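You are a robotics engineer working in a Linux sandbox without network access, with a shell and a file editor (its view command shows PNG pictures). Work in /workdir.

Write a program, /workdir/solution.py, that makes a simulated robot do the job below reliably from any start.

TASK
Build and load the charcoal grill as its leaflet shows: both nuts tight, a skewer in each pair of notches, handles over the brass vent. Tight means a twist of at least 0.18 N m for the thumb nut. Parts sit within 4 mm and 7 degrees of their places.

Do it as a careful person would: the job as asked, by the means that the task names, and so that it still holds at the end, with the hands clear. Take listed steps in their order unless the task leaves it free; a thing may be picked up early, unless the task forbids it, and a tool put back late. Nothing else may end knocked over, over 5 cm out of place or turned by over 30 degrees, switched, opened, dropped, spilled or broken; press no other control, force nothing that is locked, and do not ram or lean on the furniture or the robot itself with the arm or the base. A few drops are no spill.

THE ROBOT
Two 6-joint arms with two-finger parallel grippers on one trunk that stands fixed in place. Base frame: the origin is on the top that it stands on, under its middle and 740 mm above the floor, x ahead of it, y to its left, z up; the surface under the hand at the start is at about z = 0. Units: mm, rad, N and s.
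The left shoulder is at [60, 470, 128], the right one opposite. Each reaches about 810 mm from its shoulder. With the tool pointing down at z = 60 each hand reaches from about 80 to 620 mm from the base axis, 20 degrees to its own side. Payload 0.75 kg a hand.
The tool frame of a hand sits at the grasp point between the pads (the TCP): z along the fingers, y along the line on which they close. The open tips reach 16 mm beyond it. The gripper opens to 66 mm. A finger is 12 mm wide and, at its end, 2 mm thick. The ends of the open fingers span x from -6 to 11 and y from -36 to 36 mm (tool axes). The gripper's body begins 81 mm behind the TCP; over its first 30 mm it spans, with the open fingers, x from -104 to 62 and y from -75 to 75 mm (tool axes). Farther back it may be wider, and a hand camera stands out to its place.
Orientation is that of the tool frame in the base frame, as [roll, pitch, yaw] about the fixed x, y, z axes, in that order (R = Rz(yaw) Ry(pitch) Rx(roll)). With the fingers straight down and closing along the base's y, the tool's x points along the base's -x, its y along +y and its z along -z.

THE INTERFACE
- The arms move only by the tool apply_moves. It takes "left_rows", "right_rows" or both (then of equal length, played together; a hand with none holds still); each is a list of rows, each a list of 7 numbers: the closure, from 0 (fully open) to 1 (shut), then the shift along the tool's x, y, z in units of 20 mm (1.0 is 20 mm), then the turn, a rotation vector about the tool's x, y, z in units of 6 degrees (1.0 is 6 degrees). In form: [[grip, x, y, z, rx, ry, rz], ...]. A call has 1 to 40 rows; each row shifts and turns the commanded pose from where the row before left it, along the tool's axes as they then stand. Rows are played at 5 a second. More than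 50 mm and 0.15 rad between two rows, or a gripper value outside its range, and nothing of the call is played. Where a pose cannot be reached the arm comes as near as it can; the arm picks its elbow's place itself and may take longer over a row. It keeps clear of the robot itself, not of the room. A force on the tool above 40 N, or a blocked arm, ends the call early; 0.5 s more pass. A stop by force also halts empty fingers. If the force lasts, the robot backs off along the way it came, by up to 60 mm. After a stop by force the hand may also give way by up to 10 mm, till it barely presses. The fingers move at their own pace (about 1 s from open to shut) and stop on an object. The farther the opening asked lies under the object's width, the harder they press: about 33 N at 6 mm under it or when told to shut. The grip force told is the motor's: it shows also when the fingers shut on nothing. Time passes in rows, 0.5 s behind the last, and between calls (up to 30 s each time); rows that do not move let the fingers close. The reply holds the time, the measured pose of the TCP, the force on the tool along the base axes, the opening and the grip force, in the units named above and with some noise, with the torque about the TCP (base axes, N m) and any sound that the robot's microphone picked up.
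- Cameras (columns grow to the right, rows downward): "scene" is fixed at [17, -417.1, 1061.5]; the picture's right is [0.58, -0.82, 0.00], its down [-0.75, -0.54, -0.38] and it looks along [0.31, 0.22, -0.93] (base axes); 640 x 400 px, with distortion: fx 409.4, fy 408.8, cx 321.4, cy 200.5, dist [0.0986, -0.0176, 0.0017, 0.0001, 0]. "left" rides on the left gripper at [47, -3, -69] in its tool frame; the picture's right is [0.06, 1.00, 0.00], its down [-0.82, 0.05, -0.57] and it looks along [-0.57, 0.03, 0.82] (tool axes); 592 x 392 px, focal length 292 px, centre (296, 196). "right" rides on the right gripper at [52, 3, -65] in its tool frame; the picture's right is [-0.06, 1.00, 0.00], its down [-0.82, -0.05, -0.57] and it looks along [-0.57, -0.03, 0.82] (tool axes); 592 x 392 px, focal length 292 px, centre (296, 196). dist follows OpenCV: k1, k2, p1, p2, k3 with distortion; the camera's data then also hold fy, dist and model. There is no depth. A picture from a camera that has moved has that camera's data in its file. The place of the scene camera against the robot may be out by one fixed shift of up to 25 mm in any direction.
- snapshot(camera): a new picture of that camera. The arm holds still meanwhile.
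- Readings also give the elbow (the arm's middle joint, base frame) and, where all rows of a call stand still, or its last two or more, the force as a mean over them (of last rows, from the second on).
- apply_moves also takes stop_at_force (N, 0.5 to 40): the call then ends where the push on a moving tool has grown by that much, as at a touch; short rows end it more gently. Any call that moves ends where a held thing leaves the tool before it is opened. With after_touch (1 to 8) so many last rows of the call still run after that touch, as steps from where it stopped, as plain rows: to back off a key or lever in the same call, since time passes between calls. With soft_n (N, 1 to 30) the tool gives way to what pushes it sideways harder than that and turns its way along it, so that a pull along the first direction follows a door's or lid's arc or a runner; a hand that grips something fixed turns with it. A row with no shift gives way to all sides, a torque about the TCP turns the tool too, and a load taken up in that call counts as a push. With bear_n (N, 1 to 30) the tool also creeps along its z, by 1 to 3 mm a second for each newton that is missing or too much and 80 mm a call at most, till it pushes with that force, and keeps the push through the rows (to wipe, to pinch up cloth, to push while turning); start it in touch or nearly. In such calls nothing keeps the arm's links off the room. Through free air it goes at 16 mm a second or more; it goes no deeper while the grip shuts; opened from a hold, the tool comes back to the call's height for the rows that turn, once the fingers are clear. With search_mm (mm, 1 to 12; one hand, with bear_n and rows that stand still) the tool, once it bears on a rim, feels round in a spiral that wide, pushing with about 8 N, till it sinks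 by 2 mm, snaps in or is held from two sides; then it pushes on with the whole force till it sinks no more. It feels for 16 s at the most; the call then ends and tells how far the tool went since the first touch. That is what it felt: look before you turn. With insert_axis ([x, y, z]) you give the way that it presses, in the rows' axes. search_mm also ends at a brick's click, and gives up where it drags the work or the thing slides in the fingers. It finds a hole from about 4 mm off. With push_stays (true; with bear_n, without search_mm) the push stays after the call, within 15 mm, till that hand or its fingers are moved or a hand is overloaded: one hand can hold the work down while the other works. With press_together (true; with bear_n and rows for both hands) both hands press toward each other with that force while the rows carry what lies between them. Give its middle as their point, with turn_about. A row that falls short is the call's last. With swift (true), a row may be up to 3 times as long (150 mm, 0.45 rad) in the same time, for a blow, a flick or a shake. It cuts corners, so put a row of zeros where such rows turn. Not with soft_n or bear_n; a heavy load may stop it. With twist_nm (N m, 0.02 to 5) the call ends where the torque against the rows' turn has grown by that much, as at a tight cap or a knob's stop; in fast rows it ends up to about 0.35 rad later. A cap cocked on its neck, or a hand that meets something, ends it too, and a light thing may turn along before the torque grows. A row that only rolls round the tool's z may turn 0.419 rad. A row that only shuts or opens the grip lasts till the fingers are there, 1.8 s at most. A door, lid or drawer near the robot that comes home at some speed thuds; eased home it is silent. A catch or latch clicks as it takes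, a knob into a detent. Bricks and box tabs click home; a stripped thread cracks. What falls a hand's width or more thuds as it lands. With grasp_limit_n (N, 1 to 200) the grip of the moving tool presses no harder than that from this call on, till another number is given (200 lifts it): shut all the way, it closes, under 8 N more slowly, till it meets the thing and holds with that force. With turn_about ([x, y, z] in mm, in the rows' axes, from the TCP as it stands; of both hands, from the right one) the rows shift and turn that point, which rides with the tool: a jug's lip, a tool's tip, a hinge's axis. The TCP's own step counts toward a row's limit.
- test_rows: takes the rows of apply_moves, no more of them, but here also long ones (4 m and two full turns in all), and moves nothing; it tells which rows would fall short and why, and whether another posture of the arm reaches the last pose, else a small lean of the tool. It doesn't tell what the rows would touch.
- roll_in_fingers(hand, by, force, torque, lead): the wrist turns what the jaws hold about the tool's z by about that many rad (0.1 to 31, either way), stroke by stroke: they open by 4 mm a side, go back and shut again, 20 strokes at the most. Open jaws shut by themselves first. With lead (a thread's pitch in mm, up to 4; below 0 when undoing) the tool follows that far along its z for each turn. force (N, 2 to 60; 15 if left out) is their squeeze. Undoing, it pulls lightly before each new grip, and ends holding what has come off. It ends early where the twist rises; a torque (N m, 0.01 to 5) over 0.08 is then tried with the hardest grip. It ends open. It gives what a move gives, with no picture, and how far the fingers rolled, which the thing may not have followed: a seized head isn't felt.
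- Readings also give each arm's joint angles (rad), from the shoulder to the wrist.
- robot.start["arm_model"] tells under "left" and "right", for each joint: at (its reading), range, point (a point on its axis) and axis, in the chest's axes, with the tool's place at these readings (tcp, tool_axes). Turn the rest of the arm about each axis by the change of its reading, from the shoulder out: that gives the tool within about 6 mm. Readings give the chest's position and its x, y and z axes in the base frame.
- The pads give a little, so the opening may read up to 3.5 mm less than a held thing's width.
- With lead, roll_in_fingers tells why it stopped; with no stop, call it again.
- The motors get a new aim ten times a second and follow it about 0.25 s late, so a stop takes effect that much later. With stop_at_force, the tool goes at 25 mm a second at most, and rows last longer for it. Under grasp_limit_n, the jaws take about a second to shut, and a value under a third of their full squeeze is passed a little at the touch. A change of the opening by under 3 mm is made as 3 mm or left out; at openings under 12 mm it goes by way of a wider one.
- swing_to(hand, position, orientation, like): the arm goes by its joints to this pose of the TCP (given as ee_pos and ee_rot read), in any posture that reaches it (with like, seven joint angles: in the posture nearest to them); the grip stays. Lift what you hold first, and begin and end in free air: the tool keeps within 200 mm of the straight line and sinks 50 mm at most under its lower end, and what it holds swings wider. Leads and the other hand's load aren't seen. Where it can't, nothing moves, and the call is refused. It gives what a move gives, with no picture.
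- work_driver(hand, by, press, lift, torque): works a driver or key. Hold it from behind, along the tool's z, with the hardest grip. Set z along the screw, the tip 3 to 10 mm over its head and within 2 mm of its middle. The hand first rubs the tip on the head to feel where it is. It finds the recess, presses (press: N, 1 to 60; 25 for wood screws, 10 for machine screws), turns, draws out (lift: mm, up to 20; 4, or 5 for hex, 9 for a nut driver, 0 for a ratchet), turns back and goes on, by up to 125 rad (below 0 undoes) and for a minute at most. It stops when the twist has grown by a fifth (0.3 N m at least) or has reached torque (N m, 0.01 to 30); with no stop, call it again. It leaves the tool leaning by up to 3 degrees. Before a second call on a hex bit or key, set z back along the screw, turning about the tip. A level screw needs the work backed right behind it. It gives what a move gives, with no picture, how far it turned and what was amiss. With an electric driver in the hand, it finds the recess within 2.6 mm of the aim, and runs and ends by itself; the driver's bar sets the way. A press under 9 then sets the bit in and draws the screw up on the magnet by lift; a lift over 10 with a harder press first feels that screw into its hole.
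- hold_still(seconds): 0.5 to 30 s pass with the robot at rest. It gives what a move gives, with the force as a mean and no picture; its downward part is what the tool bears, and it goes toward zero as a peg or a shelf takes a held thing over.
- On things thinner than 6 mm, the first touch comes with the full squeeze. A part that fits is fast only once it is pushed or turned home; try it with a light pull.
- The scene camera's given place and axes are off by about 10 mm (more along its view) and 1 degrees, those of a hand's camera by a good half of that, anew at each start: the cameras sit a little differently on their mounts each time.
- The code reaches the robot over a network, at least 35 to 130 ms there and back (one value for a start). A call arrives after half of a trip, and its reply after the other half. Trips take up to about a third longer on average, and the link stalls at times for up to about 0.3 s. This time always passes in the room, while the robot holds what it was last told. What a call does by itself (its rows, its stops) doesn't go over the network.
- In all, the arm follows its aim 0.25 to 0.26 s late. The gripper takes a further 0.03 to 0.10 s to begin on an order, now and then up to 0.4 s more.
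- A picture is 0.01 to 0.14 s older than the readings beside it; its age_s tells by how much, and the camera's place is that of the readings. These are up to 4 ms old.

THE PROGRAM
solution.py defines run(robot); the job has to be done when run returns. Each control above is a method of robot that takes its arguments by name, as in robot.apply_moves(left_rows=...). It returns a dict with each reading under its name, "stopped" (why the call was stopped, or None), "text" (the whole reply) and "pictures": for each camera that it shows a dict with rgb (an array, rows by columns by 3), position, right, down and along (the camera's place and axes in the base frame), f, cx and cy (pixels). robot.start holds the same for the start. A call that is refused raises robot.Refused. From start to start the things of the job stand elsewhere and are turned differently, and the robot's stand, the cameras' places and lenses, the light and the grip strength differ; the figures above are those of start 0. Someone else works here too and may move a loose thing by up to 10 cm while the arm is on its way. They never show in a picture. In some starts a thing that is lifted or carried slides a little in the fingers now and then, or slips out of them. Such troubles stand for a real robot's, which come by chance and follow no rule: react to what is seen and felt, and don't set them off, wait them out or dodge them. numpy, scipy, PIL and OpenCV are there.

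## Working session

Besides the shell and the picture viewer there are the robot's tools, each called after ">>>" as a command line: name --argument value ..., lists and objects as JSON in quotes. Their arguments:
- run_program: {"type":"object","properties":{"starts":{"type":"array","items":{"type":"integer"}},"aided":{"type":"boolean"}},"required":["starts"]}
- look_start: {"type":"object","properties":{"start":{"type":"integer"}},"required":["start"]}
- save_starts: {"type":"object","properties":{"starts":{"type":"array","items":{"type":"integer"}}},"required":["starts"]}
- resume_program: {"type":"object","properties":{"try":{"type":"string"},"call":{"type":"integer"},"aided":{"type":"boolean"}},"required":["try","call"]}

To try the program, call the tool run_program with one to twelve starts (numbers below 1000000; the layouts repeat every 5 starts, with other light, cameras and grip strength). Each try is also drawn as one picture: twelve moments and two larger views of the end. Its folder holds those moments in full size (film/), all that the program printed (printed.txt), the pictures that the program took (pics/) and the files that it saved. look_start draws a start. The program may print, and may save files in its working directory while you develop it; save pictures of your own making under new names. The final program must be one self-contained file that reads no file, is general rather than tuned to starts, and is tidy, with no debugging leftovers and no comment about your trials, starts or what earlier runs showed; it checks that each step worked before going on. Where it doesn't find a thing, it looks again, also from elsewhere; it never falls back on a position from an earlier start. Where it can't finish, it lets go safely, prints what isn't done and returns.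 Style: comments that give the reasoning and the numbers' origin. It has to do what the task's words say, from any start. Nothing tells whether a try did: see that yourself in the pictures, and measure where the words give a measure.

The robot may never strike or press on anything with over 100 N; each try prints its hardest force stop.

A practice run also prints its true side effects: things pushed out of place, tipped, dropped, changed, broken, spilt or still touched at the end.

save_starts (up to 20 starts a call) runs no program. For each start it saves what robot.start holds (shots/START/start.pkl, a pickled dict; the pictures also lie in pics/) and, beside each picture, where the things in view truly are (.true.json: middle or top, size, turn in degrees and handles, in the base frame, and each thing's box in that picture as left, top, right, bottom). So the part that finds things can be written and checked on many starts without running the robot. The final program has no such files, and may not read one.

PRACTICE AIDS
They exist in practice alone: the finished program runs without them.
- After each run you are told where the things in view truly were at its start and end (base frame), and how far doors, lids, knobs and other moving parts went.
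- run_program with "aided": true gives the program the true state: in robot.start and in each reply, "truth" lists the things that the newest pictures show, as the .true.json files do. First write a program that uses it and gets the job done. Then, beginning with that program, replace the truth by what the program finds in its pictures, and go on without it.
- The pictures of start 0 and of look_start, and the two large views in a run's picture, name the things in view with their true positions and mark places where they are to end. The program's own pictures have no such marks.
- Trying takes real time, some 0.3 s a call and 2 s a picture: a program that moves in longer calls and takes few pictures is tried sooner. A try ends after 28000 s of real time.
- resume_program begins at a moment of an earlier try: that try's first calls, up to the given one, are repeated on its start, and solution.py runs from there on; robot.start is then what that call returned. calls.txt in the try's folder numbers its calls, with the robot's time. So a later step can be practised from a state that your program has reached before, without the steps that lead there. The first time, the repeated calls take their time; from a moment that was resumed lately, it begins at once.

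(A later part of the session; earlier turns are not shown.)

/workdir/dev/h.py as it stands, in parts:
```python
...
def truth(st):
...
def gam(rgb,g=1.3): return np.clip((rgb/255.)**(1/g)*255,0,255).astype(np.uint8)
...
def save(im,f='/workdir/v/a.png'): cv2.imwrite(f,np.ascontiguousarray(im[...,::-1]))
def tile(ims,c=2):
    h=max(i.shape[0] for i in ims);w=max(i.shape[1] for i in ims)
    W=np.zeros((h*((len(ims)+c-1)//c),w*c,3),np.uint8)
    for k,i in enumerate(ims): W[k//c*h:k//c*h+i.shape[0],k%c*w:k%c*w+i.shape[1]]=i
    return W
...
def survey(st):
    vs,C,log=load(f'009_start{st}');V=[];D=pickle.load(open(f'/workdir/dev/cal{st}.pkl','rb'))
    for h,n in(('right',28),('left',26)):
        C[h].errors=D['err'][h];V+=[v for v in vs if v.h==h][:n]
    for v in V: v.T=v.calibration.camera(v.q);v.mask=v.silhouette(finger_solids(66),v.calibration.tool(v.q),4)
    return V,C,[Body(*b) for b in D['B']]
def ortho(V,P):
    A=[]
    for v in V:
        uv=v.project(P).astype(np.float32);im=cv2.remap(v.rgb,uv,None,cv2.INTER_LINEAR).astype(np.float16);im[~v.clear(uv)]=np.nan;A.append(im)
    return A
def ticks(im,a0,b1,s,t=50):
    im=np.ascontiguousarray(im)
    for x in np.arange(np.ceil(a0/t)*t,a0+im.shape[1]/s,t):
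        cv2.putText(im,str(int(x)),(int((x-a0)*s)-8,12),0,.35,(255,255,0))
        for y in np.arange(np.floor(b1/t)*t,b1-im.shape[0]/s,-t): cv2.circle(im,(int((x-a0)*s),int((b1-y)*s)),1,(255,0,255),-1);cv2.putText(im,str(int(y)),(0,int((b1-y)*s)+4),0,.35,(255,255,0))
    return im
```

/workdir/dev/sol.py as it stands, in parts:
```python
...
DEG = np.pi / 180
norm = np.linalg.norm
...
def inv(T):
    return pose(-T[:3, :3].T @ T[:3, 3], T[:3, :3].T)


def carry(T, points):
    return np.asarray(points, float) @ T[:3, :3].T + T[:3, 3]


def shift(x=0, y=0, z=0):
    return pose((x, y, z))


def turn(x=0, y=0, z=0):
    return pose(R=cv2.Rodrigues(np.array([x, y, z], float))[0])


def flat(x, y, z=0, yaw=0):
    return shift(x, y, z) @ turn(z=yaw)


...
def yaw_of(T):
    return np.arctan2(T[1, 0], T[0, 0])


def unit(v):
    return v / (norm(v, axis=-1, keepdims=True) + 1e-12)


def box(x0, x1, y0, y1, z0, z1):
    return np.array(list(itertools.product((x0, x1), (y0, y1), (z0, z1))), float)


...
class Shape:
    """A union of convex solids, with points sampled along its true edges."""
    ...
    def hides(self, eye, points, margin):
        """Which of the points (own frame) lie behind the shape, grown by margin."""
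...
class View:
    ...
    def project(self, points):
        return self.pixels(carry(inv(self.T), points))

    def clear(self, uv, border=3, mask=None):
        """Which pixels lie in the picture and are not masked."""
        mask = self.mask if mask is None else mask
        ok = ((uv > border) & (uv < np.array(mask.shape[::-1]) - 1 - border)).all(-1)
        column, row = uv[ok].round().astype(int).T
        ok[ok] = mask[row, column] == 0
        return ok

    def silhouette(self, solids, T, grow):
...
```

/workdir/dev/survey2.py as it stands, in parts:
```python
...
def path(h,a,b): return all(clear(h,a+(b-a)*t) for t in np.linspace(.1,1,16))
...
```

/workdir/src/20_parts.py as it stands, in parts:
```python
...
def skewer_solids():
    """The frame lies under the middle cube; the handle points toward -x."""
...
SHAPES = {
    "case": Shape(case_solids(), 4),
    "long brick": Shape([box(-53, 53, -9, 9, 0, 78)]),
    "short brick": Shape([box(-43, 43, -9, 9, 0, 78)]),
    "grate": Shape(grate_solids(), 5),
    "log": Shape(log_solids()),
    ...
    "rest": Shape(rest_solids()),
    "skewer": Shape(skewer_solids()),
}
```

```bash
cd /workdir && cat dev/h.py dev/base.py dev/survey2.py dev/build.py; cat solution.py
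```

```text
import os;os.environ['OMP_NUM_THREADS']=os.environ['OPENBLAS_NUM_THREADS']='1'
import sys,pickle,json,time; sys.path.insert(0,'/workdir/dev')
import build;build.build()
import sol
from sol import *
cv2.setNumThreads(1)
np.set_printoptions(precision=2,suppress=True,linewidth=200)
def reading(o,h): return pose(o[h+'_ee_pos'],Rotation.from_euler('xyz',o[h+'_ee_rot']).as_matrix())
def load(run):
    log=pickle.load(open(f'/workdir/runs/{run}/log.pkl','rb'));s=log[0][2];out=[]
    C={h:Calibration(shift(60,470 if h=='left' else -470,128),inv(reading(s,h))@View.stated_pose(s['pictures'][h])) for h in('right','left')}
    for i,(n,kw,o) in enumerate(log):
        if 'left_ee_pos' in o: last=o
        if n=='snapshot' and kw['camera']!='scene':
            h=kw['camera'];p=o['pictures'][h];p['rgb']=cv2.imread(f'/workdir/runs/{run}/'+p['rgb'])[...,::-1].copy()
            v=View(p,C[h]);v.h=h;v.i=i;v.opening=last[h+'_opening'];out.append(v)
    return out,C,log
NAMES={'grill case':'case','long firebrick':'long brick','short firebrick':'short brick','fire grate':'grate','charcoal log':'log','brick clamp':'clamp','skewer rest':'rest','tuna skewer':'skewer'}
def tobody(t):
    k=NAMES[t['name']];T=flat(*t['centre'][:2],t['foot_top_z'][0],(t['yaw']+(90 if k in('log','clamp','skewer') else 0))*DEG)
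    return Body(k,T@shift(15) if k=='skewer' else T)
def truth(st):
    D={}
    for s in range(st%5,20,5):
        for c in('scene','left','right'):
            for t in json.load(open(f'/workdir/shots/{s}/pics/000_{c}.true.json'))['things']:
                if t['name'] in NAMES: D[(t['name'],*t['centre'])]=t
    B=[]
    for b in map(tobody,D.values()):
        if all(norm(b.T[:3,3]-o.T[:3,3])>10 for o in B):B.append(b)
    return B
def gam(rgb,g=1.3): return np.clip((rgb/255.)**(1/g)*255,0,255).astype(np.uint8)
def draw(v,scene,scale=1.5,g=1.3,only=None):
    im=gam(v.rgb,g);im[(v.mask>0)&(cv2.erode(v.mask,np.ones((3,3)))==0)]=(0,255,255)
    im=cv2.resize(im,None,fx=scale,fy=scale,interpolation=cv2.INTER_CUBIC)
    for b in only or scene:
        i=v.visible(b,scene)
        for u in (v.project(carry(b.T,b.shape.points[i]))+.5)*scale-.5: cv2.circle(im,(int(u[0]*16),int(u[1]*16)),10,(255,0,255),-1,cv2.LINE_AA,4)
    return im
def save(im,f='/workdir/v/a.png'): cv2.imwrite(f,np.ascontiguousarray(im[...,::-1]))
def tile(ims,c=2):
    h=max(i.shape[0] for i in ims);w=max(i.shape[1] for i in ims)
    W=np.zeros((h*((len(ims)+c-1)//c),w*c,3),np.uint8)
    for k,i in enumerate(ims): W[k//c*h:k//c*h+i.shape[0],k%c*w:k%c*w+i.shape[1]]=i
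    return W
def st6(d): return np.r_[d[:3],np.degrees(d[3:])]
def survey(st):
    vs,C,log=load(f'009_start{st}');V=[];D=pickle.load(open(f'/workdir/dev/cal{st}.pkl','rb'))
    for h,n in(('right',28),('left',26)):
        C[h].errors=D['err'][h];V+=[v for v in vs if v.h==h][:n]
    for v in V: v.T=v.calibration.camera(v.q);v.mask=v.silhouette(finger_solids(66),v.calibration.tool(v.q),4)
    return V,C,[Body(*b) for b in D['B']]
def ortho(V,P):
    A=[]
    for v in V:
        uv=v.project(P).astype(np.float32);im=cv2.remap(v.rgb,uv,None,cv2.INTER_LINEAR).astype(np.float16);im[~v.clear(uv)]=np.nan;A.append(im)
    return A
def ticks(im,a0,b1,s,t=50):
    im=np.ascontiguousarray(im)
    for x in np.arange(np.ceil(a0/t)*t,a0+im.shape[1]/s,t):
        cv2.putText(im,str(int(x)),(int((x-a0)*s)-8,12),0,.35,(255,255,0))
        for y in np.arange(np.floor(b1/t)*t,b1-im.shape[0]/s,-t): cv2.circle(im,(int((x-a0)*s),int((b1-y)*s)),1,(255,0,255),-1);cv2.putText(im,str(int(y)),(0,int((b1-y)*s)+4),0,.35,(255,255,0))
    return im
import numpy as np, pickle
from kin import *
np.set_printoptions(precision=2,suppress=True,linewidth=200)
def ori(yaw=0,pitch=0):
    return Rz(np.radians(yaw))@Ry(-np.radians(pitch))@DOWN
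class Arm:
    def __init__(s,robot,h):
        s.r=robot;s.h=h;s.p=np.array(robot.start[h+'_ee_pos']);s.R=Rm(robot.start[h+'_ee_rot']);s.g=0
    def go(s,p,R=None,step=30,still=2,quiet=False,**kw):
        p=np.array(p,float)
        if R is None: R=s.R
        if ik(s.h,p,R) is None: print('unreachable',s.h,p); return None
        rv=Ro.from_matrix(s.R.T@R).as_rotvec()
        n=int(max(1,np.ceil(np.linalg.norm(p-s.p)/step),np.ceil(np.linalg.norm(rv)/0.12)))
        rows=[];Rc=s.R
        for i in range(n):
            rows.append([s.g,*(Rc.T@(p-s.p)/n/20),*(rv/n/np.radians(6))]); Rc=Rc@Ro.from_rotvec(rv/n).as_matrix()
        rows+= [[s.g,0,0,0,0,0,0]]*still
        while rows:
            o=s.r.apply_moves(**{s.h+'_rows':rows[:40]},**kw); rows=rows[40:]
        s.p=p;s.R=R
        if o['stopped']: s.p=np.array(o[s.h+'_ee_pos']);s.R=Rm(o[s.h+'_ee_rot']);print('STOP',o['stopped'])
        o['cmd']=(s.h,s.p.copy(),s.R.copy())
        extra=[l for l in o['text'].split('\n') if not l.startswith(('left','right','chest','time'))]
        if not quiet: print(s.h,'cmd',p.round(1),'err',np.array(o[s.h+'_ee_pos'])-p,np.degrees(Ro.from_matrix(Rm(o[s.h+'_ee_rot'])@R.T).as_rotvec()),o[s.h+'_ft_force'],o['stopped'],o['time_s'],extra)
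        return o

class Log:
    """wraps the robot and stores every call"""
    def __init__(s,robot):
        s.r=robot;s.start=robot.start;s.Refused=robot.Refused;s.log=[('start',{},robot.start)]
    def __getattr__(s,n):
        f=getattr(s.r,n)
        def g(**kw):
            o=f(**kw); s.log.append((n,kw,o))
            if n=='snapshot':
                import cv2,os,copy
                c=copy.deepcopy(o)
                for k,p in c['pictures'].items():
                    fn=f'im_{len(s.log)-1:04d}_{k}.png';cv2.imwrite(fn,p['rgb'][...,::-1]);p['rgb']=fn
                s.log[-1]=(n,kw,c)
            return o
        return g
    def save(s): pickle.dump(s.log,open('log.pkl','wb'))
def lookat(A,P,yaw,pitch,dist,ray=(-0.3,0,0.954)):
    R=ori(yaw,pitch); d=R@np.array(ray)
    return np.array(P,float)-d*dist-R@np.array([47,0,-69]),R

def safe(h,p,R):
    q=ik(h,p,R)
    if q is None: return False
    w=p-R[:,2]*200
    if np.linalg.norm(w-SH[h])>592 or abs(q[4])>2.5 or abs(q[6])>2.9 or q[5]>2.1 or q[5]<0.3: return False
    if h=='right':
        if (300*np.sin(-q[1])+10)*np.sin(q[0])+50*abs(np.cos(q[0]))>72 or w[1]<-510: return False
    return True
def safepath(A,p,R):
    rv=Ro.from_matrix(A.R.T@R).as_rotvec(); q0=None
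    for t in np.linspace(0.0,1,21)[1:]:
        pp=A.p+(p-A.p)*t;RR=A.R@Ro.from_rotvec(rv*t).as_matrix()
        if not safe(A.h,pp,RR): return False
        q=ik(A.h,pp,RR)
        if q0 is not None and np.abs(q-q0).max()>1: return False
        q0=q
    return True
import sys; sys.path.insert(0,'/workdir/dev')
from base import *
H=np.array([[x,y,z] for x,y,z in [(11,36,16),(-6,36,16),(62,75,-81),(-104,75,-81),(62,75,-131),(-104,75,-131),(0,30,-200)] for y in(y,-y)],float)
def clear(h,q):
    p,R,e,w=fk(h,q);P=p+H@R.T
    if P[:,2].min()<140 or P[:,1].min()<-545: return False
    for x,y,z in P:
        if x>min(490+z*.577,640): return False
        if np.hypot(x,y)<100: return False
    return safe(h,p,R)
def path(h,a,b): return all(clear(h,a+(b-a)*t) for t in np.linspace(.1,1,16))
def plan(h,q,targets,rng):
    out=[]
    for T in targets:
        for k in range(20000):
            R=ori(rng.uniform(-100,160) if h=='right' else rng.uniform(-160,100),rng.uniform(-25,30))@Rx(rng.uniform(-.25,.25));d=R@np.array([-0.25,0,0.968])
            p=np.array([*T,20.])-d*rng.uniform(230,330)-R@np.array([47,0,-69]);b=ik(h,p,R)
            if b is not None and clear(h,b) and path(h,q,b): out.append(b);q=b;break
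        else: print('none',h,T)
    return out
def goq(A,b,still=2):
    a=ik(A.h,A.p,A.R);n=1
    while True:
        Ts=[(A.p,A.R)]+[fk(A.h,a+(b-a)*t)[:2] for t in np.linspace(0,1,n+1)[1:]]
        D=np.array([[*(R0.T@(p1-p0)),*Ro.from_matrix(R0.T@R1).as_rotvec()] for (p0,R0),(p1,R1) in zip(Ts,Ts[1:])])
        if np.linalg.norm(D[:,:3],axis=1).max()<35 and np.linalg.norm(D[:,3:],axis=1).max()<.13: break
        n+=1
    rows=[[A.g,*(d[:3]/20),*(d[3:]/np.radians(6))] for d in D]+[[A.g,0,0,0,0,0,0]]*still
    while rows: o=A.r.apply_moves(**{A.h+'_rows':rows[:40]});rows=rows[40:]
    A.p,A.R=Ts[-1]
    if o['stopped']: A.p=np.array(o[A.h+'_ee_pos']);A.R=Rm(o[A.h+'_ee_rot']);print('STOP',o['stopped'])
    o['cmd']=(A.h,A.p.copy(),A.R.copy())
TG={'right':[(270,-150)]*8+[(300,30),(400,20),(450,-50),(450,-50),(440,-120),(440,-180),(440,-180),(430,-270),(430,-270),(490,-420),(490,-420),(490,-420),(490,-420),(300,-440),(300,-440),(300,-440),(300,-440),(300,-300),(270,-200),(270,-200)],
    'left':[(270,-120)]*6+[(250,60),(250,60),(250,60),(400,60),(400,60),(400,60),(440,150),(440,150),(520,220),(520,220),(450,280),(450,280),(330,260),(330,260),(220,260),(220,260),(220,160),(220,160),(330,130),(330,130)]}
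PARK={'right':ik('right',np.array([330,-400,260.]),ori()),'left':ik('left',np.array([330,330,280.]),ori())}
if __name__=='__main__':
    rng=np.random.default_rng(0)
    P={h:plan(h,PARK[h],TG[h],rng) for h in TG};pickle.dump(P,open('/workdir/dev/sv.pkl','wb'))
    for h in P: print(h,len(P[h]),path(h,P[h][-1],PARK[h]),clear(h,PARK[h]))
def run(robot):
    robot=Log(robot);A={h:Arm(robot,h) for h in TG};P=pickle.load(open('/workdir/dev/sv.pkl','rb'));rng=np.random.default_rng(2)
    for h in ('left','right'): goq(A[h],PARK[h])
    for h in TG:
        for k,q in enumerate(P[h]):
            goq(A[h],q);robot.snapshot(camera=h)
            if k%3==0:
                s=rng.choice([-1,1],7)*np.array([.015,.035,0,.03,.015,.02,.015])
                for f,st in((1,0),(1,2),(-1,0),(-1.1,0)): goq(A[h],q+f*s,st)
        goq(A[h],PARK[h])
        for q in (PARK[h],ik(h,np.array([200,250. if h=='left' else -150,260]),ori(-60 if h=='left' else 60))):
            if not path(h,PARK[h],q): print('skip',h);continue
            for g in (0,.25,.5,.73,.92):
                A[h].g=g;goq(A[h],q,5);robot.snapshot(camera=h)
        A[h].g=0;goq(A[h],PARK[h])
    robot.save()
import glob,os
def build(out='/workdir/dev/sol.py'):
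    s=''.join(open(f).read() for f in sorted(glob.glob('/workdir/src/[0-9]*.py')))
    if not os.path.exists(out) or open(out).read()!=s: open(out,'w').write(s)
if __name__=='__main__':
    import sys; build(*sys.argv[1:])
import sys; sys.path.insert(0,'/workdir/dev')
from exp1 import run
```

View /workdir/start0/pics/000_scene.png

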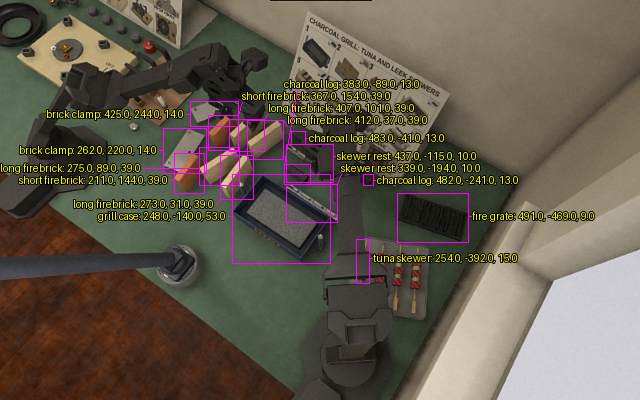

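```bash
cd /workdir && ls runs && du -sh runs/* && cat dev/exp1.py && python - <<'E'
import sys;sys.path.insert(0,'dev')
from h import *
for st in range(5):
    print('layout',st)
    for b in sorted(truth(st),key=lambda b:b.kind): print('  ',b.kind,b.T[:3,3].round(0),round(np.degrees(yaw_of(b.T))),end=';')
    print()
E
```

```text
003_start0
004_start0
005_start5
006_start10
006_start15
006_start5
007_start5
008_start5
009_start20
009_start21
009_start22
009_start23
009_start24
010_start20
1.2M	runs/003_start0
1.2M	runs/004_start0
21M	runs/005_start5
1.5M	runs/006_start10
1.7M	runs/006_start15
1.5M	runs/006_start5
1.4M	runs/007_start5
47M	runs/008_start5
49M	runs/009_start20
58M	runs/009_start21
56M	runs/009_start22
51M	runs/009_start23
50M	runs/009_start24
8.0M	runs/010_start20
from survey2 import *
def run(robot):
    robot=Log(robot);A=Arm(robot,'right');A.R=ori();A.p=A.p+[0,0,5.5]
    L=Arm(robot,'left');goq(L,PARK['left'])
    q=ik('right',np.array([270,-150,170.]),ori(90));goq(A,q)
    for d in ([.001,0,0,0,0,0,.001],[0,.003,0,0,.001,0,0],[0,0,0,.002,0,0,0],[0,0,0,0,0,.0015,0]):
        for s in [1]*16+[-1]*16:
            q=q+s*np.array(d);goq(A,q,0)
    for k in range(8): goq(A,q,0)
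    for k in range(16): A.go(A.p+[0,0,3],still=0,quiet=True)
    for k in range(16): A.go(A.p-[0,0,3],still=0,quiet=True)
    for k in range(4): A.go(A.p+[0,0,9],still=0,quiet=True,stop_at_force=20)
    for k in range(12): A.go(A.p-[0,0,3],still=0,quiet=True,stop_at_force=20)
    robot.save()
layout 0
   case [ 248. -140.    0.] -90;   clamp [262. 220.   0.] 10;   clamp [425. 244.   0.] -28;   grate [ 491. -469.    0.] -76;   log [483. -41.   0.] 90;   log [383. -89.   0.] 89;   log [ 482. -241.    0.] 90;   long brick [273.  31.   0.] 4;   long brick [275.  89.   0.] -18;   long brick [412.  37.   0.] -14;   long brick [407. 101.   0.] -6;   rest [ 339. -194.    0.] -91;   rest [ 437. -115.    0.] -94;   short brick [211. 144.   0.] 6;   short brick [367. 154.   0.] -2;   skewer [ 268. -386.    4.] 25;
layout 1
   case [ 286. -145.    0.] -78;   clamp [172. 288.   0.] 25;   clamp [382. 326.   0.] 3;   grate [ 527. -400.    0.] -82;   log [496.   6.   0.] 95;   log [504. -94.   0.] 95;   log [ 515. -245.    0.] 110;   long brick [182.  18.   0.] 6;   long brick [187.  81.   0.] -29;   long brick [460.  85.   0.] -5;   long brick [365. 133.   0.] 1;   rest [401. -82.   0.] -79;   rest [458. -57.   0.] -88;   short brick [159. 186.   0.] 18;   short brick [437. 221.   0.] -21;   skewer [ 365. -378.    4.] 5;
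layout 2
   case [ 270. -140.    0.] -98;   clamp [194. 246.   0.] -27;   clamp [589. 129.   0.] 32;   grate [ 459. -471.    0.] -86;   log [497. -20.   0.] 103;   log [ 489. -242.    0.] 78;   log [ 484. -153.    0.] 99;   long brick [256.  42.   0.] 2;   long brick [233. 103.   0.] -13;   long brick [447.  47.   0.] 1;   long brick [407. 100.   0.] -6;   rest [ 382. -158.    0.] -97;   rest [ 438. -165.    0.] -90;   short brick [231. 154.   0.] -11;   short brick [346. 173.   0.] -23;   skewer [ 291. -363.    4.] 1;   skewer [ 292. -408.    4.] 1;
layout 3
   case [ 259. -138.    0.] -72;   clamp [273. 251.   0.] 9;   clamp [457. 278.   0.] -18;   grate [ 533. -399.    0.] -97;   log [491.  -8.   0.] 91;   log [494. -96.   0.] 95;   log [ 507. -181.    0.] 99;   long brick [181.  43.   0.] -3;   long brick [207. 135.   0.] -1;   long brick [419.  71.   0.] 5;   long brick [367. 128.   0.] 7;   rest [382. -73.   0.] -85;   rest [448. -97.   0.] -80;   short brick [281. 189.   0.] -3;   short brick [393. 193.   0.] 5;   skewer [ 362. -357.    4.] -11;
layout 4
   case [ 271. -159.    0.] -98;   clamp [306. 261.   0.] -18;   clamp [522. 247.   0.] -18;   grate [ 509. -459.    0.] -58;   log [491. -27.   0.] 100;   log [ 492. -137.    0.] 88;   log [ 486. -267.    0.] 81;   long brick [287.  47.   0.] -21;   long brick [423.  56.   0.] 1;   long brick [419. 111.   0.] -6;   long brick [170. 137.   0.] -10;   rest [399. -93.   0.] -89;   rest [440. -94.   0.] -91;   short brick [306. 122.   0.] -12;   short brick [483. 150.   0.] -2;   skewer [ 314. -406.    4.] -2;   skewer [ 312. -451.    4.] -2;
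```

```bash
cd /workdir && cat > dev/f1.py <<'E'
from h import *
import warnings;warnings.filterwarnings('ignore')
ims=[]
for st in (20,21):
    V,C,B=survey(st)
    xs=np.arange(80,660,1.25);ys=np.arange(400,-600,-1.25)
    P=np.stack([*np.meshgrid(xs,ys),np.full((len(ys),len(xs)),15.)],-1)
    A=ortho(V[::2],P);M=np.nan_to_num(np.nanmedian(np.array(A),0)).astype(np.float32)
    ims.append(ticks(gam(M),80,400,0.8))
    print(st,[(b.kind,b.T[:3,3].round(0)) for b in B if b.kind in('nut','skewer')])
save(tile(ims))
E
python dev/f1.py
```

```text
20 [('skewer', array([ 267., -388.,    6.]))]
21 [('skewer', array([ 362., -380.,    5.]))]
```

View /workdir/v/a.png

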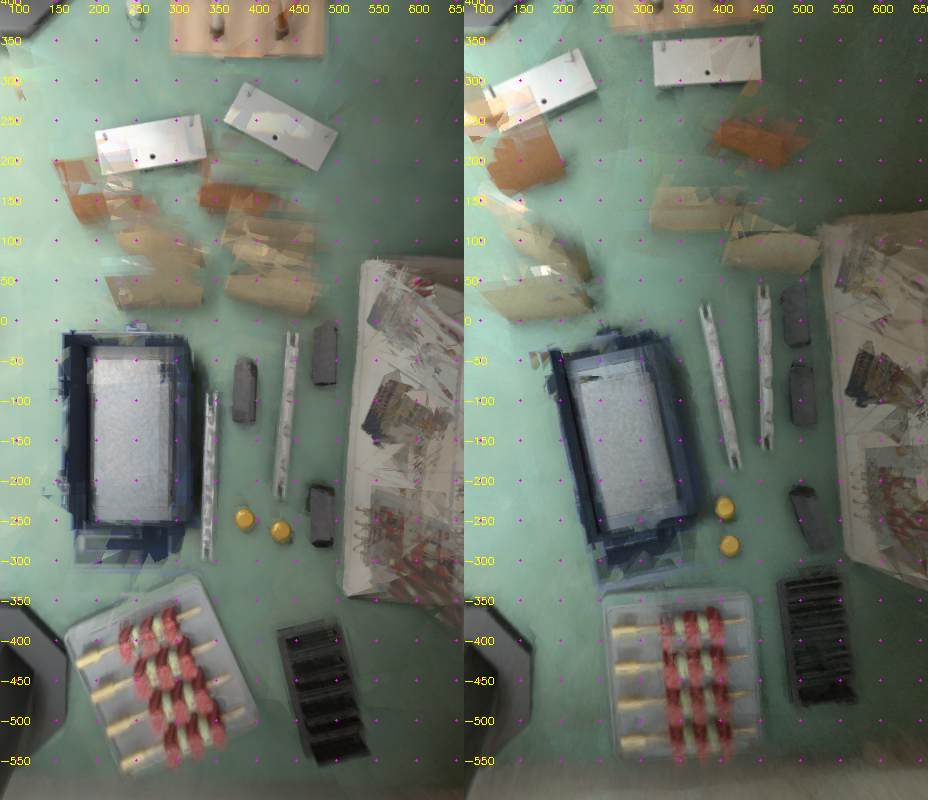

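```bash
cd /workdir && cat > dev/f2.py <<'E'
from h import *
# colours of top faces, as log ratios
for st in range(20,25):
    V,C,B=survey(st)
    P={'case':[(0,0,41.5),(0,65.5,40)],'long brick':[(0,0,78),(0,9,50)],'short brick':[(0,0,78),(0,9,50)],'clamp':[(20,0,15)],'log':[(0,0,26)],'grate':[(0,38,8)],'rest':[(0,5,12)],'skewer':[(0,0,20.5),(-85,0,12)]}
    for h in('right','left'):
        print(st,h,end=' ')
        vs=[v for v in V if v.h==h]
        px=np.vstack([v.image[::8,::8][v.mask[::8,::8]==0] for v in vs])+4
        g=px[(px[:,1]>1.08*px[:,0])&(px[:,1]>px[:,2])];t=np.median(g,0);print('table',t.round(),np.log(t[[0,2]]/t[1]),end='\n    ')
        for k in P:
            for p in P[k]:
                cs=[]
                for b in B:
                    if b.kind!=k: continue
                    w=carry(b.T,[p])
                    for v in vs:
                        uv=v.project(w)
                        if v.clear(uv)[0] and not any(o.shape.hides(carry(inv(o.T),v.T[:3,3]),carry(inv(o.T),w),-.05)[0] for o in B): cs.append(v.image[int(uv[0,1]),int(uv[0,0])]+4)
                if cs: c=np.median(cs,0);print(k[:5],int(c[1]),*np.log(c[[0,2]]/c[1]).round(2),end=' | ')
        print()
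E
python dev/f2.py
```

```text
20 right table [ 84. 100.  84.] [-0.17 -0.17]
    case 169 0.0 -0.0 | case 31 -0.04 0.03 | long  247 0.04 -0.07 | short 213 0.19 -0.27 | clamp 202 0.05 -0.04 | log 64 0.04 -0.02 | grate 29 0.08 -0.07 | rest 120 0.05 -0.06 | skewe 100 0.76 -0.04 | skewe 161 0.2 -0.47 | 
20 left table [ 90. 113. 100.] [-0.23 -0.12]
    case 153 -0.06 0.04 | case 40 -0.11 0.04 | long  237 0.04 -0.16 | long  91 0.12 -0.26 | short 179 0.32 -0.34 | short 86 0.36 -0.48 | clamp 180 -0.01 -0.0 | log 70 -0.03 0.03 | grate 26 -0.01 -0.13 | rest 107 -0.03 -0.0 | skewe 98 0.73 -0.01 | skewe 212 0.08 -0.31 | 
21 right table [66. 86. 76.] [-0.27 -0.13]
    case 156 -0.11 0.03 | case 38 -0.24 0.02 | long  256 0.0 -0.0 | short 216 0.17 -0.27 | clamp 224 -0.06 0.0 | log 47 -0.03 -0.01 | grate 29 -0.03 -0.1 | rest 100 -0.02 -0.11 | skewe 77 0.69 -0.04 | skewe 176 0.07 -0.37 | 
21 left table [ 84. 106.  89.] [-0.23 -0.17]
    case 127 -0.08 -0.03 | case 31 -0.17 0.02 | long  199 0.09 -0.23 | long  96 0.14 -0.42 | short 103 0.46 -0.45 | short 55 0.5 -0.63 | clamp 170 0.01 -0.06 | log 45 0.03 -0.03 | rest 90 0.01 -0.08 | skewe 63 0.86 -0.05 | skewe 174 0.13 -0.36 | 
22 right table [ 97. 124. 109.] [-0.24 -0.13]
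    case 178 -0.06 0.04 | case 50 -0.15 0.05 | long  251 0.02 -0.02 | short 222 0.15 -0.24 | clamp 176 -0.0 -0.04 | log 89 -0.04 0.01 | grate 54 -0.03 0.01 | rest 119 -0.04 -0.01 | skewe 108 0.67 -0.01 | skewe 219 0.11 -0.38 | 
22 left table [123. 157. 138.] [-0.24 -0.13]
    case 159 -0.06 0.02 | case 75 -0.13 -0.01 | long  256 0.01 -0.03 | long  135 0.12 -0.26 | short 220 0.16 -0.31 | short 106 0.39 -0.47 | clamp 191 -0.01 -0.04 | log 95 -0.03 0.01 | rest 142 -0.03 -0.03 | skewe 106 0.76 -0.02 | skewe 234 0.05 -0.31 | 
23 right table [ 87. 110.  95.] [-0.24 -0.14]
    case 164 -0.07 0.02 | case 43 -0.26 0.03 | long  258 -0.0 -0.03 | short 180 0.3 -0.33 | clamp 135 -0.0 -0.05 | log 79 -0.03 0.02 | grate 47 -0.07 -0.01 | rest 118 -0.06 -0.04 | skewe 87 0.78 -0.03 | skewe 216 0.11 -0.34 | 
23 left table [ 90. 115.  98.] [-0.25 -0.16]
    case 123 -0.08 0.01 | case 42 -0.24 -0.02 | long  224 -0.02 -0.13 | long  121 0.07 -0.27 | short 151 0.32 -0.37 | short 79 0.42 -0.46 | clamp 160 -0.03 -0.02 | log 67 -0.04 0.0 | grate 50 -0.17 -0.12 | rest 79 -0.04 -0.06 | skewe 68 0.85 -0.03 | skewe 184 0.08 -0.34 | 
24 right table [ 93. 118. 101.] [-0.24 -0.16]
    case 163 -0.05 0.0 | case 40 -0.23 0.06 | long  257 0.0 -0.13 | short 178 0.3 -0.34 | clamp 186 0.03 -0.05 | log 81 -0.03 -0.01 | grate 45 -0.02 -0.03 | rest 115 0.0 -0.05 | skewe 91 0.73 -0.03 | skewe 166 0.13 -0.42 | 
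24 left table [101. 126. 106.] [-0.22 -0.17]
    case 130 -0.04 -0.01 | case 53 -0.18 -0.03 | long  237 0.05 -0.19 | long  108 0.15 -0.32 | short 163 0.37 -0.4 | short 79 0.44 -0.48 | clamp 152 0.02 -0.06 | log 74 -0.01 -0.02 | grate 36 0.01 -0.09 | rest 86 0.03 -0.1 | skewe 78 0.8 -0.05 | skewe 174 0.13 -0.36 | 
```

```bash
cd /workdir && python - <<'E'
import re
p='src/20_parts.py';s=open(p).read()
s=s.replace('''    "skewer": Shape(skewer_solids()),
''','''    "skewer": Shape(skewer_solids()),
    # An A3 sheet that leans back by 30 degrees; its frame lies at the middle of its foot.
    "leaflet": Shape([carry(turn(y=30 * DEG), box(0, 2, -210, 210, 0, 297))], 6),
''')
open(p,'w').write(s)
E
cat > src/50_find.py <<'E'


# ---------------------------------------------------------------- finding things

def tints(rgb):
    """Sorts colours by their red and blue against green, which light and shade hardly change."""
    level = np.log(rgb + 4.0)
    red, blue = level[..., 0] - level[..., 1], level[..., 2] - level[..., 1]
    green = (red < -0.11) & (blue < -0.04) & (red + blue < -0.24)
    warm = (red > 0) & (red - blue > 0.2)
    return {"green": green, "grey": ~green & (red - blue < 0.3), "clay": warm | (rgb.min(-1) > 170),
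            "brass": (blue < -0.45) & (red > 0) & (red < 0.45), "red": (red > 0.4) & (blue > -0.25)}


TINT = {"long brick": "clay", "short brick": "clay", "nut": "brass", "skewer": "red"}  # all else is grey


class Survey:
    """Pictures laid onto level planes: an edge agrees in all of them only at its own height."""

    CELL, BINS, LEVEL = 1.5, 12, 3.0  # mm per cell, directions of an edge, mm between planes

    def __init__(self, views, known, area):
        self.views, self.origin = views, np.array(area[::2], float)
        self.size = tuple(int(n) for n in (area[1::2] - self.origin) / self.CELL)
        self.open = [1 - np.max([v.mask] + [v.silhouette(b.shape.solids, b.T, 2) for b in known], axis=0)
                     for v in views]
        self.edge_maps, self.tint_maps = {}, {}

    def laid(self, z):
        """Yields each view's window on the plane, its colours there and where they count."""
        cells = np.array([[self.CELL, 0, self.origin[0]], [0, self.CELL, self.origin[1]], [0, 0, z], [0, 0, 1]])
        for view, unmasked in zip(self.views, self.open):
            # Rays flatter than 35 degrees are too coarse to be of use.
            foot, radius = (view.T[:2, 3] - self.origin) / self.CELL, 1.4 * (view.T[2, 3] - z) / self.CELL
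            lens = np.array([[view.f, 0, view.centre[0]], [0, view.f, view.centre[1]], [0, 0, 1]])
            H, flags = lens @ inv(view.T)[:3] @ cells, cv2.WARP_INVERSE_MAP
            valid = cv2.warpPerspective(unmasked, H, self.size, flags=flags)
            valid &= cv2.circle(np.zeros_like(valid), (int(foot[0]), int(foot[1])), max(0, int(radius)), 1, -1)
            valid = cv2.erode(valid, np.ones((5, 5), np.uint8))
            x, y, w, h = cv2.boundingRect(valid)
            if min(w, h) > 8:
                window, H = np.s_[y:y + h, x:x + w], H @ [[1, 0, x], [0, 1, y], [0, 0, 1]]
                yield window, cv2.warpPerspective(view.image, H, (w, h), flags=flags | cv2.INTER_LINEAR), valid[window]

    def edges(self, z):
        """For each direction, the share of the views that show such an edge at height z."""
        if z not in self.edge_maps:
            total = np.zeros((self.BINS + 1, *self.size[::-1]), np.float32)
            for window, colours, valid in self.laid(z):
                root = np.sqrt(colours + 6)
                dx, dy = cv2.Sobel(root, -1, 1, 0), cv2.Sobel(root, -1, 0, 1)
                cos, sin = (cv2.transform(m, np.ones((1, 3))) for m in (dx * dx - dy * dy, 2 * dx * dy))
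                power = cv2.magnitude(cos, sin) + 1e-6
                strength = np.clip(np.sqrt(power) / 4 - 0.25, 0, 1) * valid
                for k, angle in enumerate(np.arange(self.BINS) * 2 * np.pi / self.BINS):
                    aligned = cv2.addWeighted(cos, -np.cos(angle), sin, -np.sin(angle), 0) / power
                    total[k][window] += np.clip(5 * aligned - 3.6, 0, 1) * strength
                total[-1][window] += valid
            self.edge_maps[z] = (255 * total[:-1] / (total[-1] + 0.7)).astype(np.uint8)
        return self.edge_maps[z]

    def tint(self, name, z):
        """The share of the views that show this tint at height z."""
        if (name, z) not in self.tint_maps:
            total = np.zeros((2, *self.size[::-1]), np.float32)
            for window, colours, valid in self.laid(z):
                total[0][window] += tints(colours)[name] * valid
                total[1][window] += valid
            self.tint_maps[name, z] = (255 * total[0] / (total[1] + 0.1)).astype(np.uint8)
        return self.tint_maps[name, z]

    def gather(self, maps, points):
        """For each cell, the mean of the maps at these offsets from it."""
        total, (w, h) = np.zeros(self.size[::-1], np.uint16), self.size
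        for values, (x, y) in zip(maps, (points[:, :2] / self.CELL).round().astype(int)):
            if abs(x) < w and abs(y) < h:
                total[max(0, -y):h - max(0, y), max(0, -x):w - max(0, x)] += \
                    values[max(0, y):h + min(0, y), max(0, x):w + min(0, x)]
        return total.astype(np.float32) / (255 * len(points))

    def candidates(self, kind, lie, count):
        """The likeliest poses of a thing that lies in this way, with their scores."""
        shape, up = SHAPES[kind], lie[2, :3]
        points, along = carry(lie, shape.points), shape.along @ lie[:3, :3].T
        left, right = shape.left @ up > 0.01, shape.right @ up > 0.01
        outline = ((left != right) & (np.abs(along[:, 2]) < 0.1)
                   & ~shape.hides(1e4 * up, shape.points, -0.05))
        levels = (points[:, 2] / self.LEVEL).round() * self.LEVEL
        outline &= (levels[:, None] == levels[outline]).mean(1) > 0.12
        outline = np.nonzero(outline)[0]
        outline = outline[np.linspace(0, len(outline) - 1, 60).astype(int)]

        best, yaws = np.zeros((2, *self.size[::-1]), np.float32)
        for yaw in np.arange(0, np.pi * (2 if kind == "skewer" else 1), 2.5 / shape.radius):
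            bins = ((np.arctan2(along[:, 1], along[:, 0]) + yaw) / np.pi * self.BINS).round().astype(int)
            score = self.gather([self.edges(levels[i])[bins[i] % self.BINS] for i in outline],
                                carry(turn(z=yaw), points[outline]))
            yaws[score > best] = yaw
            best = np.maximum(best, score)
        best *= 0.3 + 0.7 / 255 * cv2.blur(self.tint(TINT.get(kind, "grey"), levels[outline].max()), (7, 7))
        found = []
        for _ in range(count):
            _, score, _, (x, y) = cv2.minMaxLoc(best)
            found.append((score, flat(*self.origin + self.CELL * np.array([x, y]), 0, yaws[y, x]) @ lie))
            cv2.circle(best, (x, y), 12, 0, -1)
        return found
E
cat > dev/f3.py <<'E'
from h import *
for st in map(int,sys.argv[1:]):
    V,C,B=survey(st);V=V[::2]
    known=[]
    for kinds in ({'case':1,'long brick':4,'short brick':2,'leaflet':1},{'clamp':2,'grate':1,'log':3,'rest':2,'skewer':4,'nut':2}):
        S=Survey(V,known,(80,680,-620,420))
        for k,n in kinds.items():
            t=time.time();c=S.candidates(k,shift(z=4 if k=='skewer' else 0),n+3)
            print(st,k,round(time.time()-t,1),end=': ')
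            for s,T in c:
                d=min([norm(b.T[:2,3]-T[:2,3]) for b in B if b.kind==k]+[999])
                print(f'{s:.2f} ({T[0,3]:.0f},{T[1,3]:.0f}) d{d:.0f}',end=' | ')
            print()
        known=[b for b in B if b.kind in kinds]
E
python dev/f3.py 20 21 22
```

```text
20 case 1.1: 0.81 (250,-142) d1 | 0.56 (250,-161) d20 | 0.53 (250,-114) d26 | 0.51 (250,-180) d40 | 
20 long brick 0.5: 0.86 (276,30) d1 | 0.85 (281,88) d2 | 0.85 (412,98) d1 | 0.84 (416,34) d1 | 0.66 (362,152) d73 | 0.65 (398,40) d18 | 0.65 (226,145) d78 | 
20 short brick 0.2: 0.82 (371,152) d1 | 0.81 (286,31) d133 | 0.81 (268,30) d126 | 0.80 (215,144) d1 | 0.80 (288,85) d94 | 
20 leaflet 1.1: 0.18 (348,-196) d999 | 0.15 (437,-106) d999 | 0.15 (329,-56) d999 | 0.14 (314,-155) d999 | 
20 clamp 0.7: 0.70 (268,220) d0 | 0.67 (431,241) d1 | 0.44 (250,217) d19 | 0.44 (290,223) d22 | 0.43 (448,234) d19 | 
20 grate 0.9: 0.45 (488,-473) d2 | 0.35 (492,-494) d21 | 0.35 (486,-454) d20 | 0.33 (480,-436) d38 | 
20 log 0.6: 0.69 (386,-90) d0 | 0.57 (485,-245) d2 | 0.56 (488,-46) d2 | 0.52 (473,-428) d184 | 0.48 (486,-455) d211 | 0.46 (488,-490) d245 | 
20 rest 0.7: 0.74 (341,-194) d1 | 0.68 (438,-119) d2 | 0.63 (341,-150) d45 | 0.62 (341,-174) d21 | 0.60 (340,-212) d17 | 
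20 skewer 0.8: 0.42 (323,-512) d136 | 0.38 (305,-472) d92 | 0.38 (266,-388) d1 | 0.37 (286,-428) d44 | 0.32 (296,-522) d138 | 0.31 (280,-486) d100 | 0.28 (258,-438) d51 | 
20 nut 0.2: 0.77 (431,-263) d999 | 0.71 (386,-248) d999 | 0.15 (245,396) d999 | 0.11 (314,-416) d999 | 0.11 (329,-458) d999 | 
21 case 1.1: 0.79 (286,-148) d2 | 0.56 (290,-167) d22 | 0.53 (281,-126) d20 | 0.51 (293,-185) d40 | 
21 long brick 0.5: 0.84 (365,133) d1 | 0.82 (188,80) d1 | 0.80 (182,18) d1 | 0.80 (460,84) d1 | 0.64 (347,132) d19 | 0.63 (428,223) d110 | 0.62 (204,73) d19 | 
21 short brick 0.2: 0.80 (356,132) d120 | 0.79 (197,76) d116 | 0.78 (374,133) d108 | 0.78 (437,220) d1 | 0.76 (450,85) d135 | 
21 leaflet 1.1: 0.19 (258,-449) d999 | 0.18 (400,-108) d999 | 0.17 (260,-470) d999 | 0.16 (262,-491) d999 | 
21 clamp 0.8: 0.64 (383,325) d0 | 0.55 (173,288) d1 | 0.43 (190,295) d18 | 0.40 (365,324) d19 | 0.39 (401,326) d18 | 
21 grate 0.9: 0.35 (527,-402) d1 | 0.31 (522,-380) d22 | 0.30 (528,-424) d22 | 0.28 (521,-362) d40 | 
21 log 0.6: 0.49 (497,4) d1 | 0.48 (299,-368) d248 | 0.45 (506,-95) d1 | 0.45 (566,-174) d88 | 0.45 (515,-332) d85 | 0.43 (317,-366) d232 | 
21 rest 0.7: 0.73 (401,-84) d1 | 0.63 (456,-60) d3 | 0.57 (407,-116) d33 | 0.57 (396,-62) d22 | 0.54 (458,-102) d44 | 
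21 skewer 0.8: 0.48 (374,-516) d137 | 0.48 (370,-472) d91 | 0.48 (366,-426) d46 | 0.47 (362,-380) d1 | 0.34 (341,-473) d95 | 0.32 (346,-518) d139 | 0.31 (338,-426) d52 | 
21 nut 0.2: 0.82 (412,-281) d999 | 0.78 (406,-234) d999 | 0.11 (396,-422) d999 | 0.11 (392,-376) d999 | 0.10 (334,-380) d999 | 
22 case 1.1: 0.78 (268,-142) d1 | 0.56 (266,-160) d19 | 0.53 (272,-112) d30 | 0.51 (263,-180) d40 | 
22 long brick 0.5: 0.85 (252,40) d2 | 0.85 (230,102) d0 | 0.85 (404,100) d1 | 0.81 (443,48) d1 | 0.67 (332,176) d105 | 0.65 (425,46) d19 | 0.64 (353,168) d84 | 
22 short brick 0.3: 0.84 (342,172) d1 | 0.81 (244,42) d112 | 0.80 (239,100) d54 | 0.80 (263,42) d117 | 0.80 (228,151) d2 | 
22 leaflet 1.1: 0.19 (380,-122) d999 | 0.19 (398,-101) d999 | 0.18 (374,-458) d999 | 0.18 (382,-94) d999 | 
22 clamp 0.7: 0.67 (586,130) d1 | 0.66 (190,244) d1 | 0.45 (570,120) d19 | 0.45 (206,236) d18 | 0.42 (172,253) d20 | 
22 grate 0.8: 0.47 (460,-472) d1 | 0.43 (461,-492) d20 | 0.42 (456,-438) d34 | 0.36 (455,-418) d55 | 
22 log 0.6: 0.54 (484,-152) d1 | 0.54 (496,-20) d1 | 0.53 (456,-490) d249 | 0.51 (450,-426) d188 | 0.51 (488,-244) d1 | 0.50 (455,-454) d214 | 
22 rest 0.7: 0.70 (380,-158) d1 | 0.65 (434,-167) d2 | 0.57 (376,-200) d41 | 0.54 (436,-209) d43 | 0.53 (384,-122) d37 | 
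22 skewer 0.8: 0.47 (292,-502) d91 | 0.40 (290,-410) d0 | 0.39 (288,-365) d0 | 0.37 (293,-455) d45 | 0.33 (263,-500) d94 | 0.30 (258,-365) d30 | 0.28 (322,-502) d97 | 
22 nut 0.2: 0.65 (437,-346) d999 | 0.63 (378,-302) d999 | 0.16 (246,388) d999 | 0.12 (323,-412) d999 | 0.11 (318,-362) d999 | 
```

```bash
cd /workdir && cat > dev/f4.py <<'E'
from h import *
ims=[]
for st in range(20,25):
    V,C,B=survey(st);V=V[::2]
    S=Survey(V,B,(20,820,-700,480))
    g=S.tint('green',0)[::-1]
    ims.append(cv2.resize(np.dstack([g]*3),None,fx=.5,fy=.5,interpolation=cv2.INTER_AREA))
save(tile(ims,5))
E
python dev/f4.py
```

```text
(no output)
```

View /workdir/v/a.png

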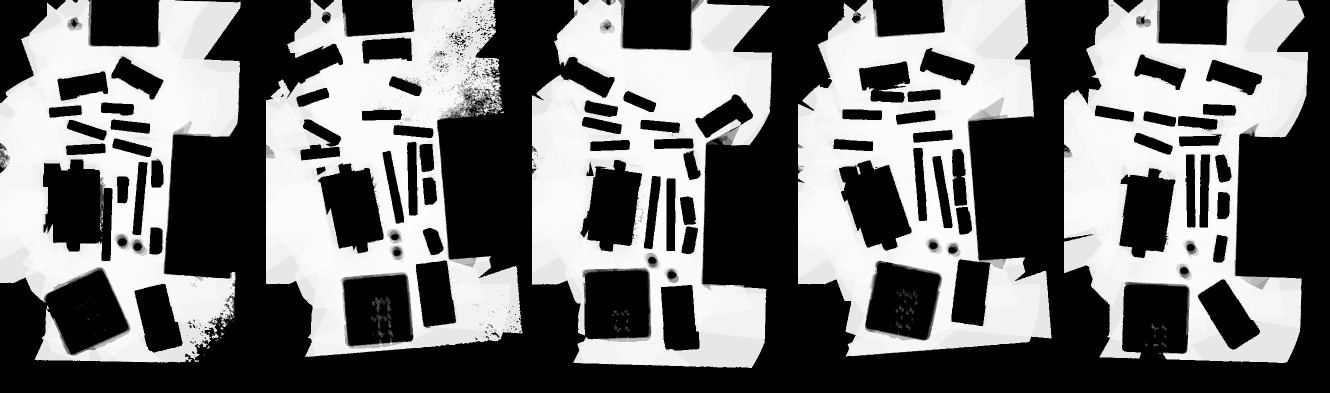

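```bash
cd /workdir && cat > dev/f5.py <<'E'
from h import *
ims=[]
for st in range(20,25):
    V,C,B=survey(st);c=[b for b in B if b.kind=='case'][0]
    for s in(-1,1):
        xs=np.arange(-120,120,.5);zs=np.arange(70,-5,-.5);X,Z=np.meshgrid(xs,zs)
        P=carry(c.T,np.stack([X,np.full(X.shape,s*66.),Z],-1))
        def sc(v):
            e=carry(inv(c.T),v.T[:3,3])-[0,s*66,35]
            return s*unit(e)[1]*v.clear(v.project(P[::10,::10])).mean()
        v=max(V,key=sc);print(st,s,round(sc(v),2))
        im=cv2.remap(v.rgb,v.project(P).astype(np.float32),None,cv2.INTER_LINEAR)
        m=tints(im.astype(float))['brass'];print(m.sum()/4, X[m].mean() if m.any() else 0, Z[m].mean() if m.any() else 0, im[70:85,200:280:8].mean(0).round().tolist() if s<0 else '')
        ims.append(ticks(gam(im,1.8),-120,70,2,20))
save(tile(ims,2))
E
python dev/f5.py
```

```text
20 -1 0.16
1126.25 9.634739178690344 38.2937846836848 [[0.0, 0.0, 0.0], [0.0, 0.0, 0.0], [5.0, 6.0, 5.0], [59.0, 52.0, 26.0], [49.0, 44.0, 22.0], [29.0, 33.0, 30.0], [66.0, 60.0, 33.0], [158.0, 137.0, 63.0], [53.0, 50.0, 27.0], [48.0, 48.0, 33.0]]
20 1 0.51
0.75 -11.833333333333334 -3.5 
21 -1 0.33
1761.25 -0.24783534421575584 36.91490418736693 [[148.0, 125.0, 57.0], [60.0, 54.0, 30.0], [78.0, 66.0, 34.0], [163.0, 139.0, 65.0], [96.0, 81.0, 33.0], [63.0, 58.0, 34.0], [116.0, 99.0, 49.0], [163.0, 139.0, 63.0], [69.0, 58.0, 27.0], [73.0, 65.0, 32.0]]
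21 1 0.33
6.0 8.520833333333334 1.2916666666666667 
22 -1 0.45
1627.75 -0.1361542005836277 36.807633236062046 [[108.0, 91.0, 40.0], [36.0, 35.0, 21.0], [43.0, 40.0, 22.0], [123.0, 104.0, 44.0], [68.0, 58.0, 26.0], [42.0, 39.0, 25.0], [64.0, 55.0, 25.0], [135.0, 113.0, 48.0], [48.0, 44.0, 26.0], [45.0, 42.0, 26.0]]
22 1 0.52
0.0 0 0 
23 -1 0.16
1622.75 0.456478200585426 36.69565552303189 [[107.0, 92.0, 44.0], [39.0, 37.0, 21.0], [43.0, 40.0, 22.0], [108.0, 95.0, 50.0], [76.0, 65.0, 29.0], [40.0, 38.0, 23.0], [62.0, 56.0, 29.0], [115.0, 100.0, 51.0], [49.0, 42.0, 16.0], [44.0, 41.0, 24.0]]
23 1 0.46
0.0 0 0 
24 -1 0.43
1652.25 -0.5946436677258284 36.94666364049024 [[99.0, 80.0, 34.0], [32.0, 29.0, 17.0], [39.0, 34.0, 18.0], [114.0, 91.0, 36.0], [53.0, 43.0, 17.0], [36.0, 32.0, 19.0], [68.0, 55.0, 23.0], [124.0, 100.0, 41.0], [42.0, 37.0, 21.0], [41.0, 36.0, 20.0]]
24 1 0.57
0.0 0 0 
```

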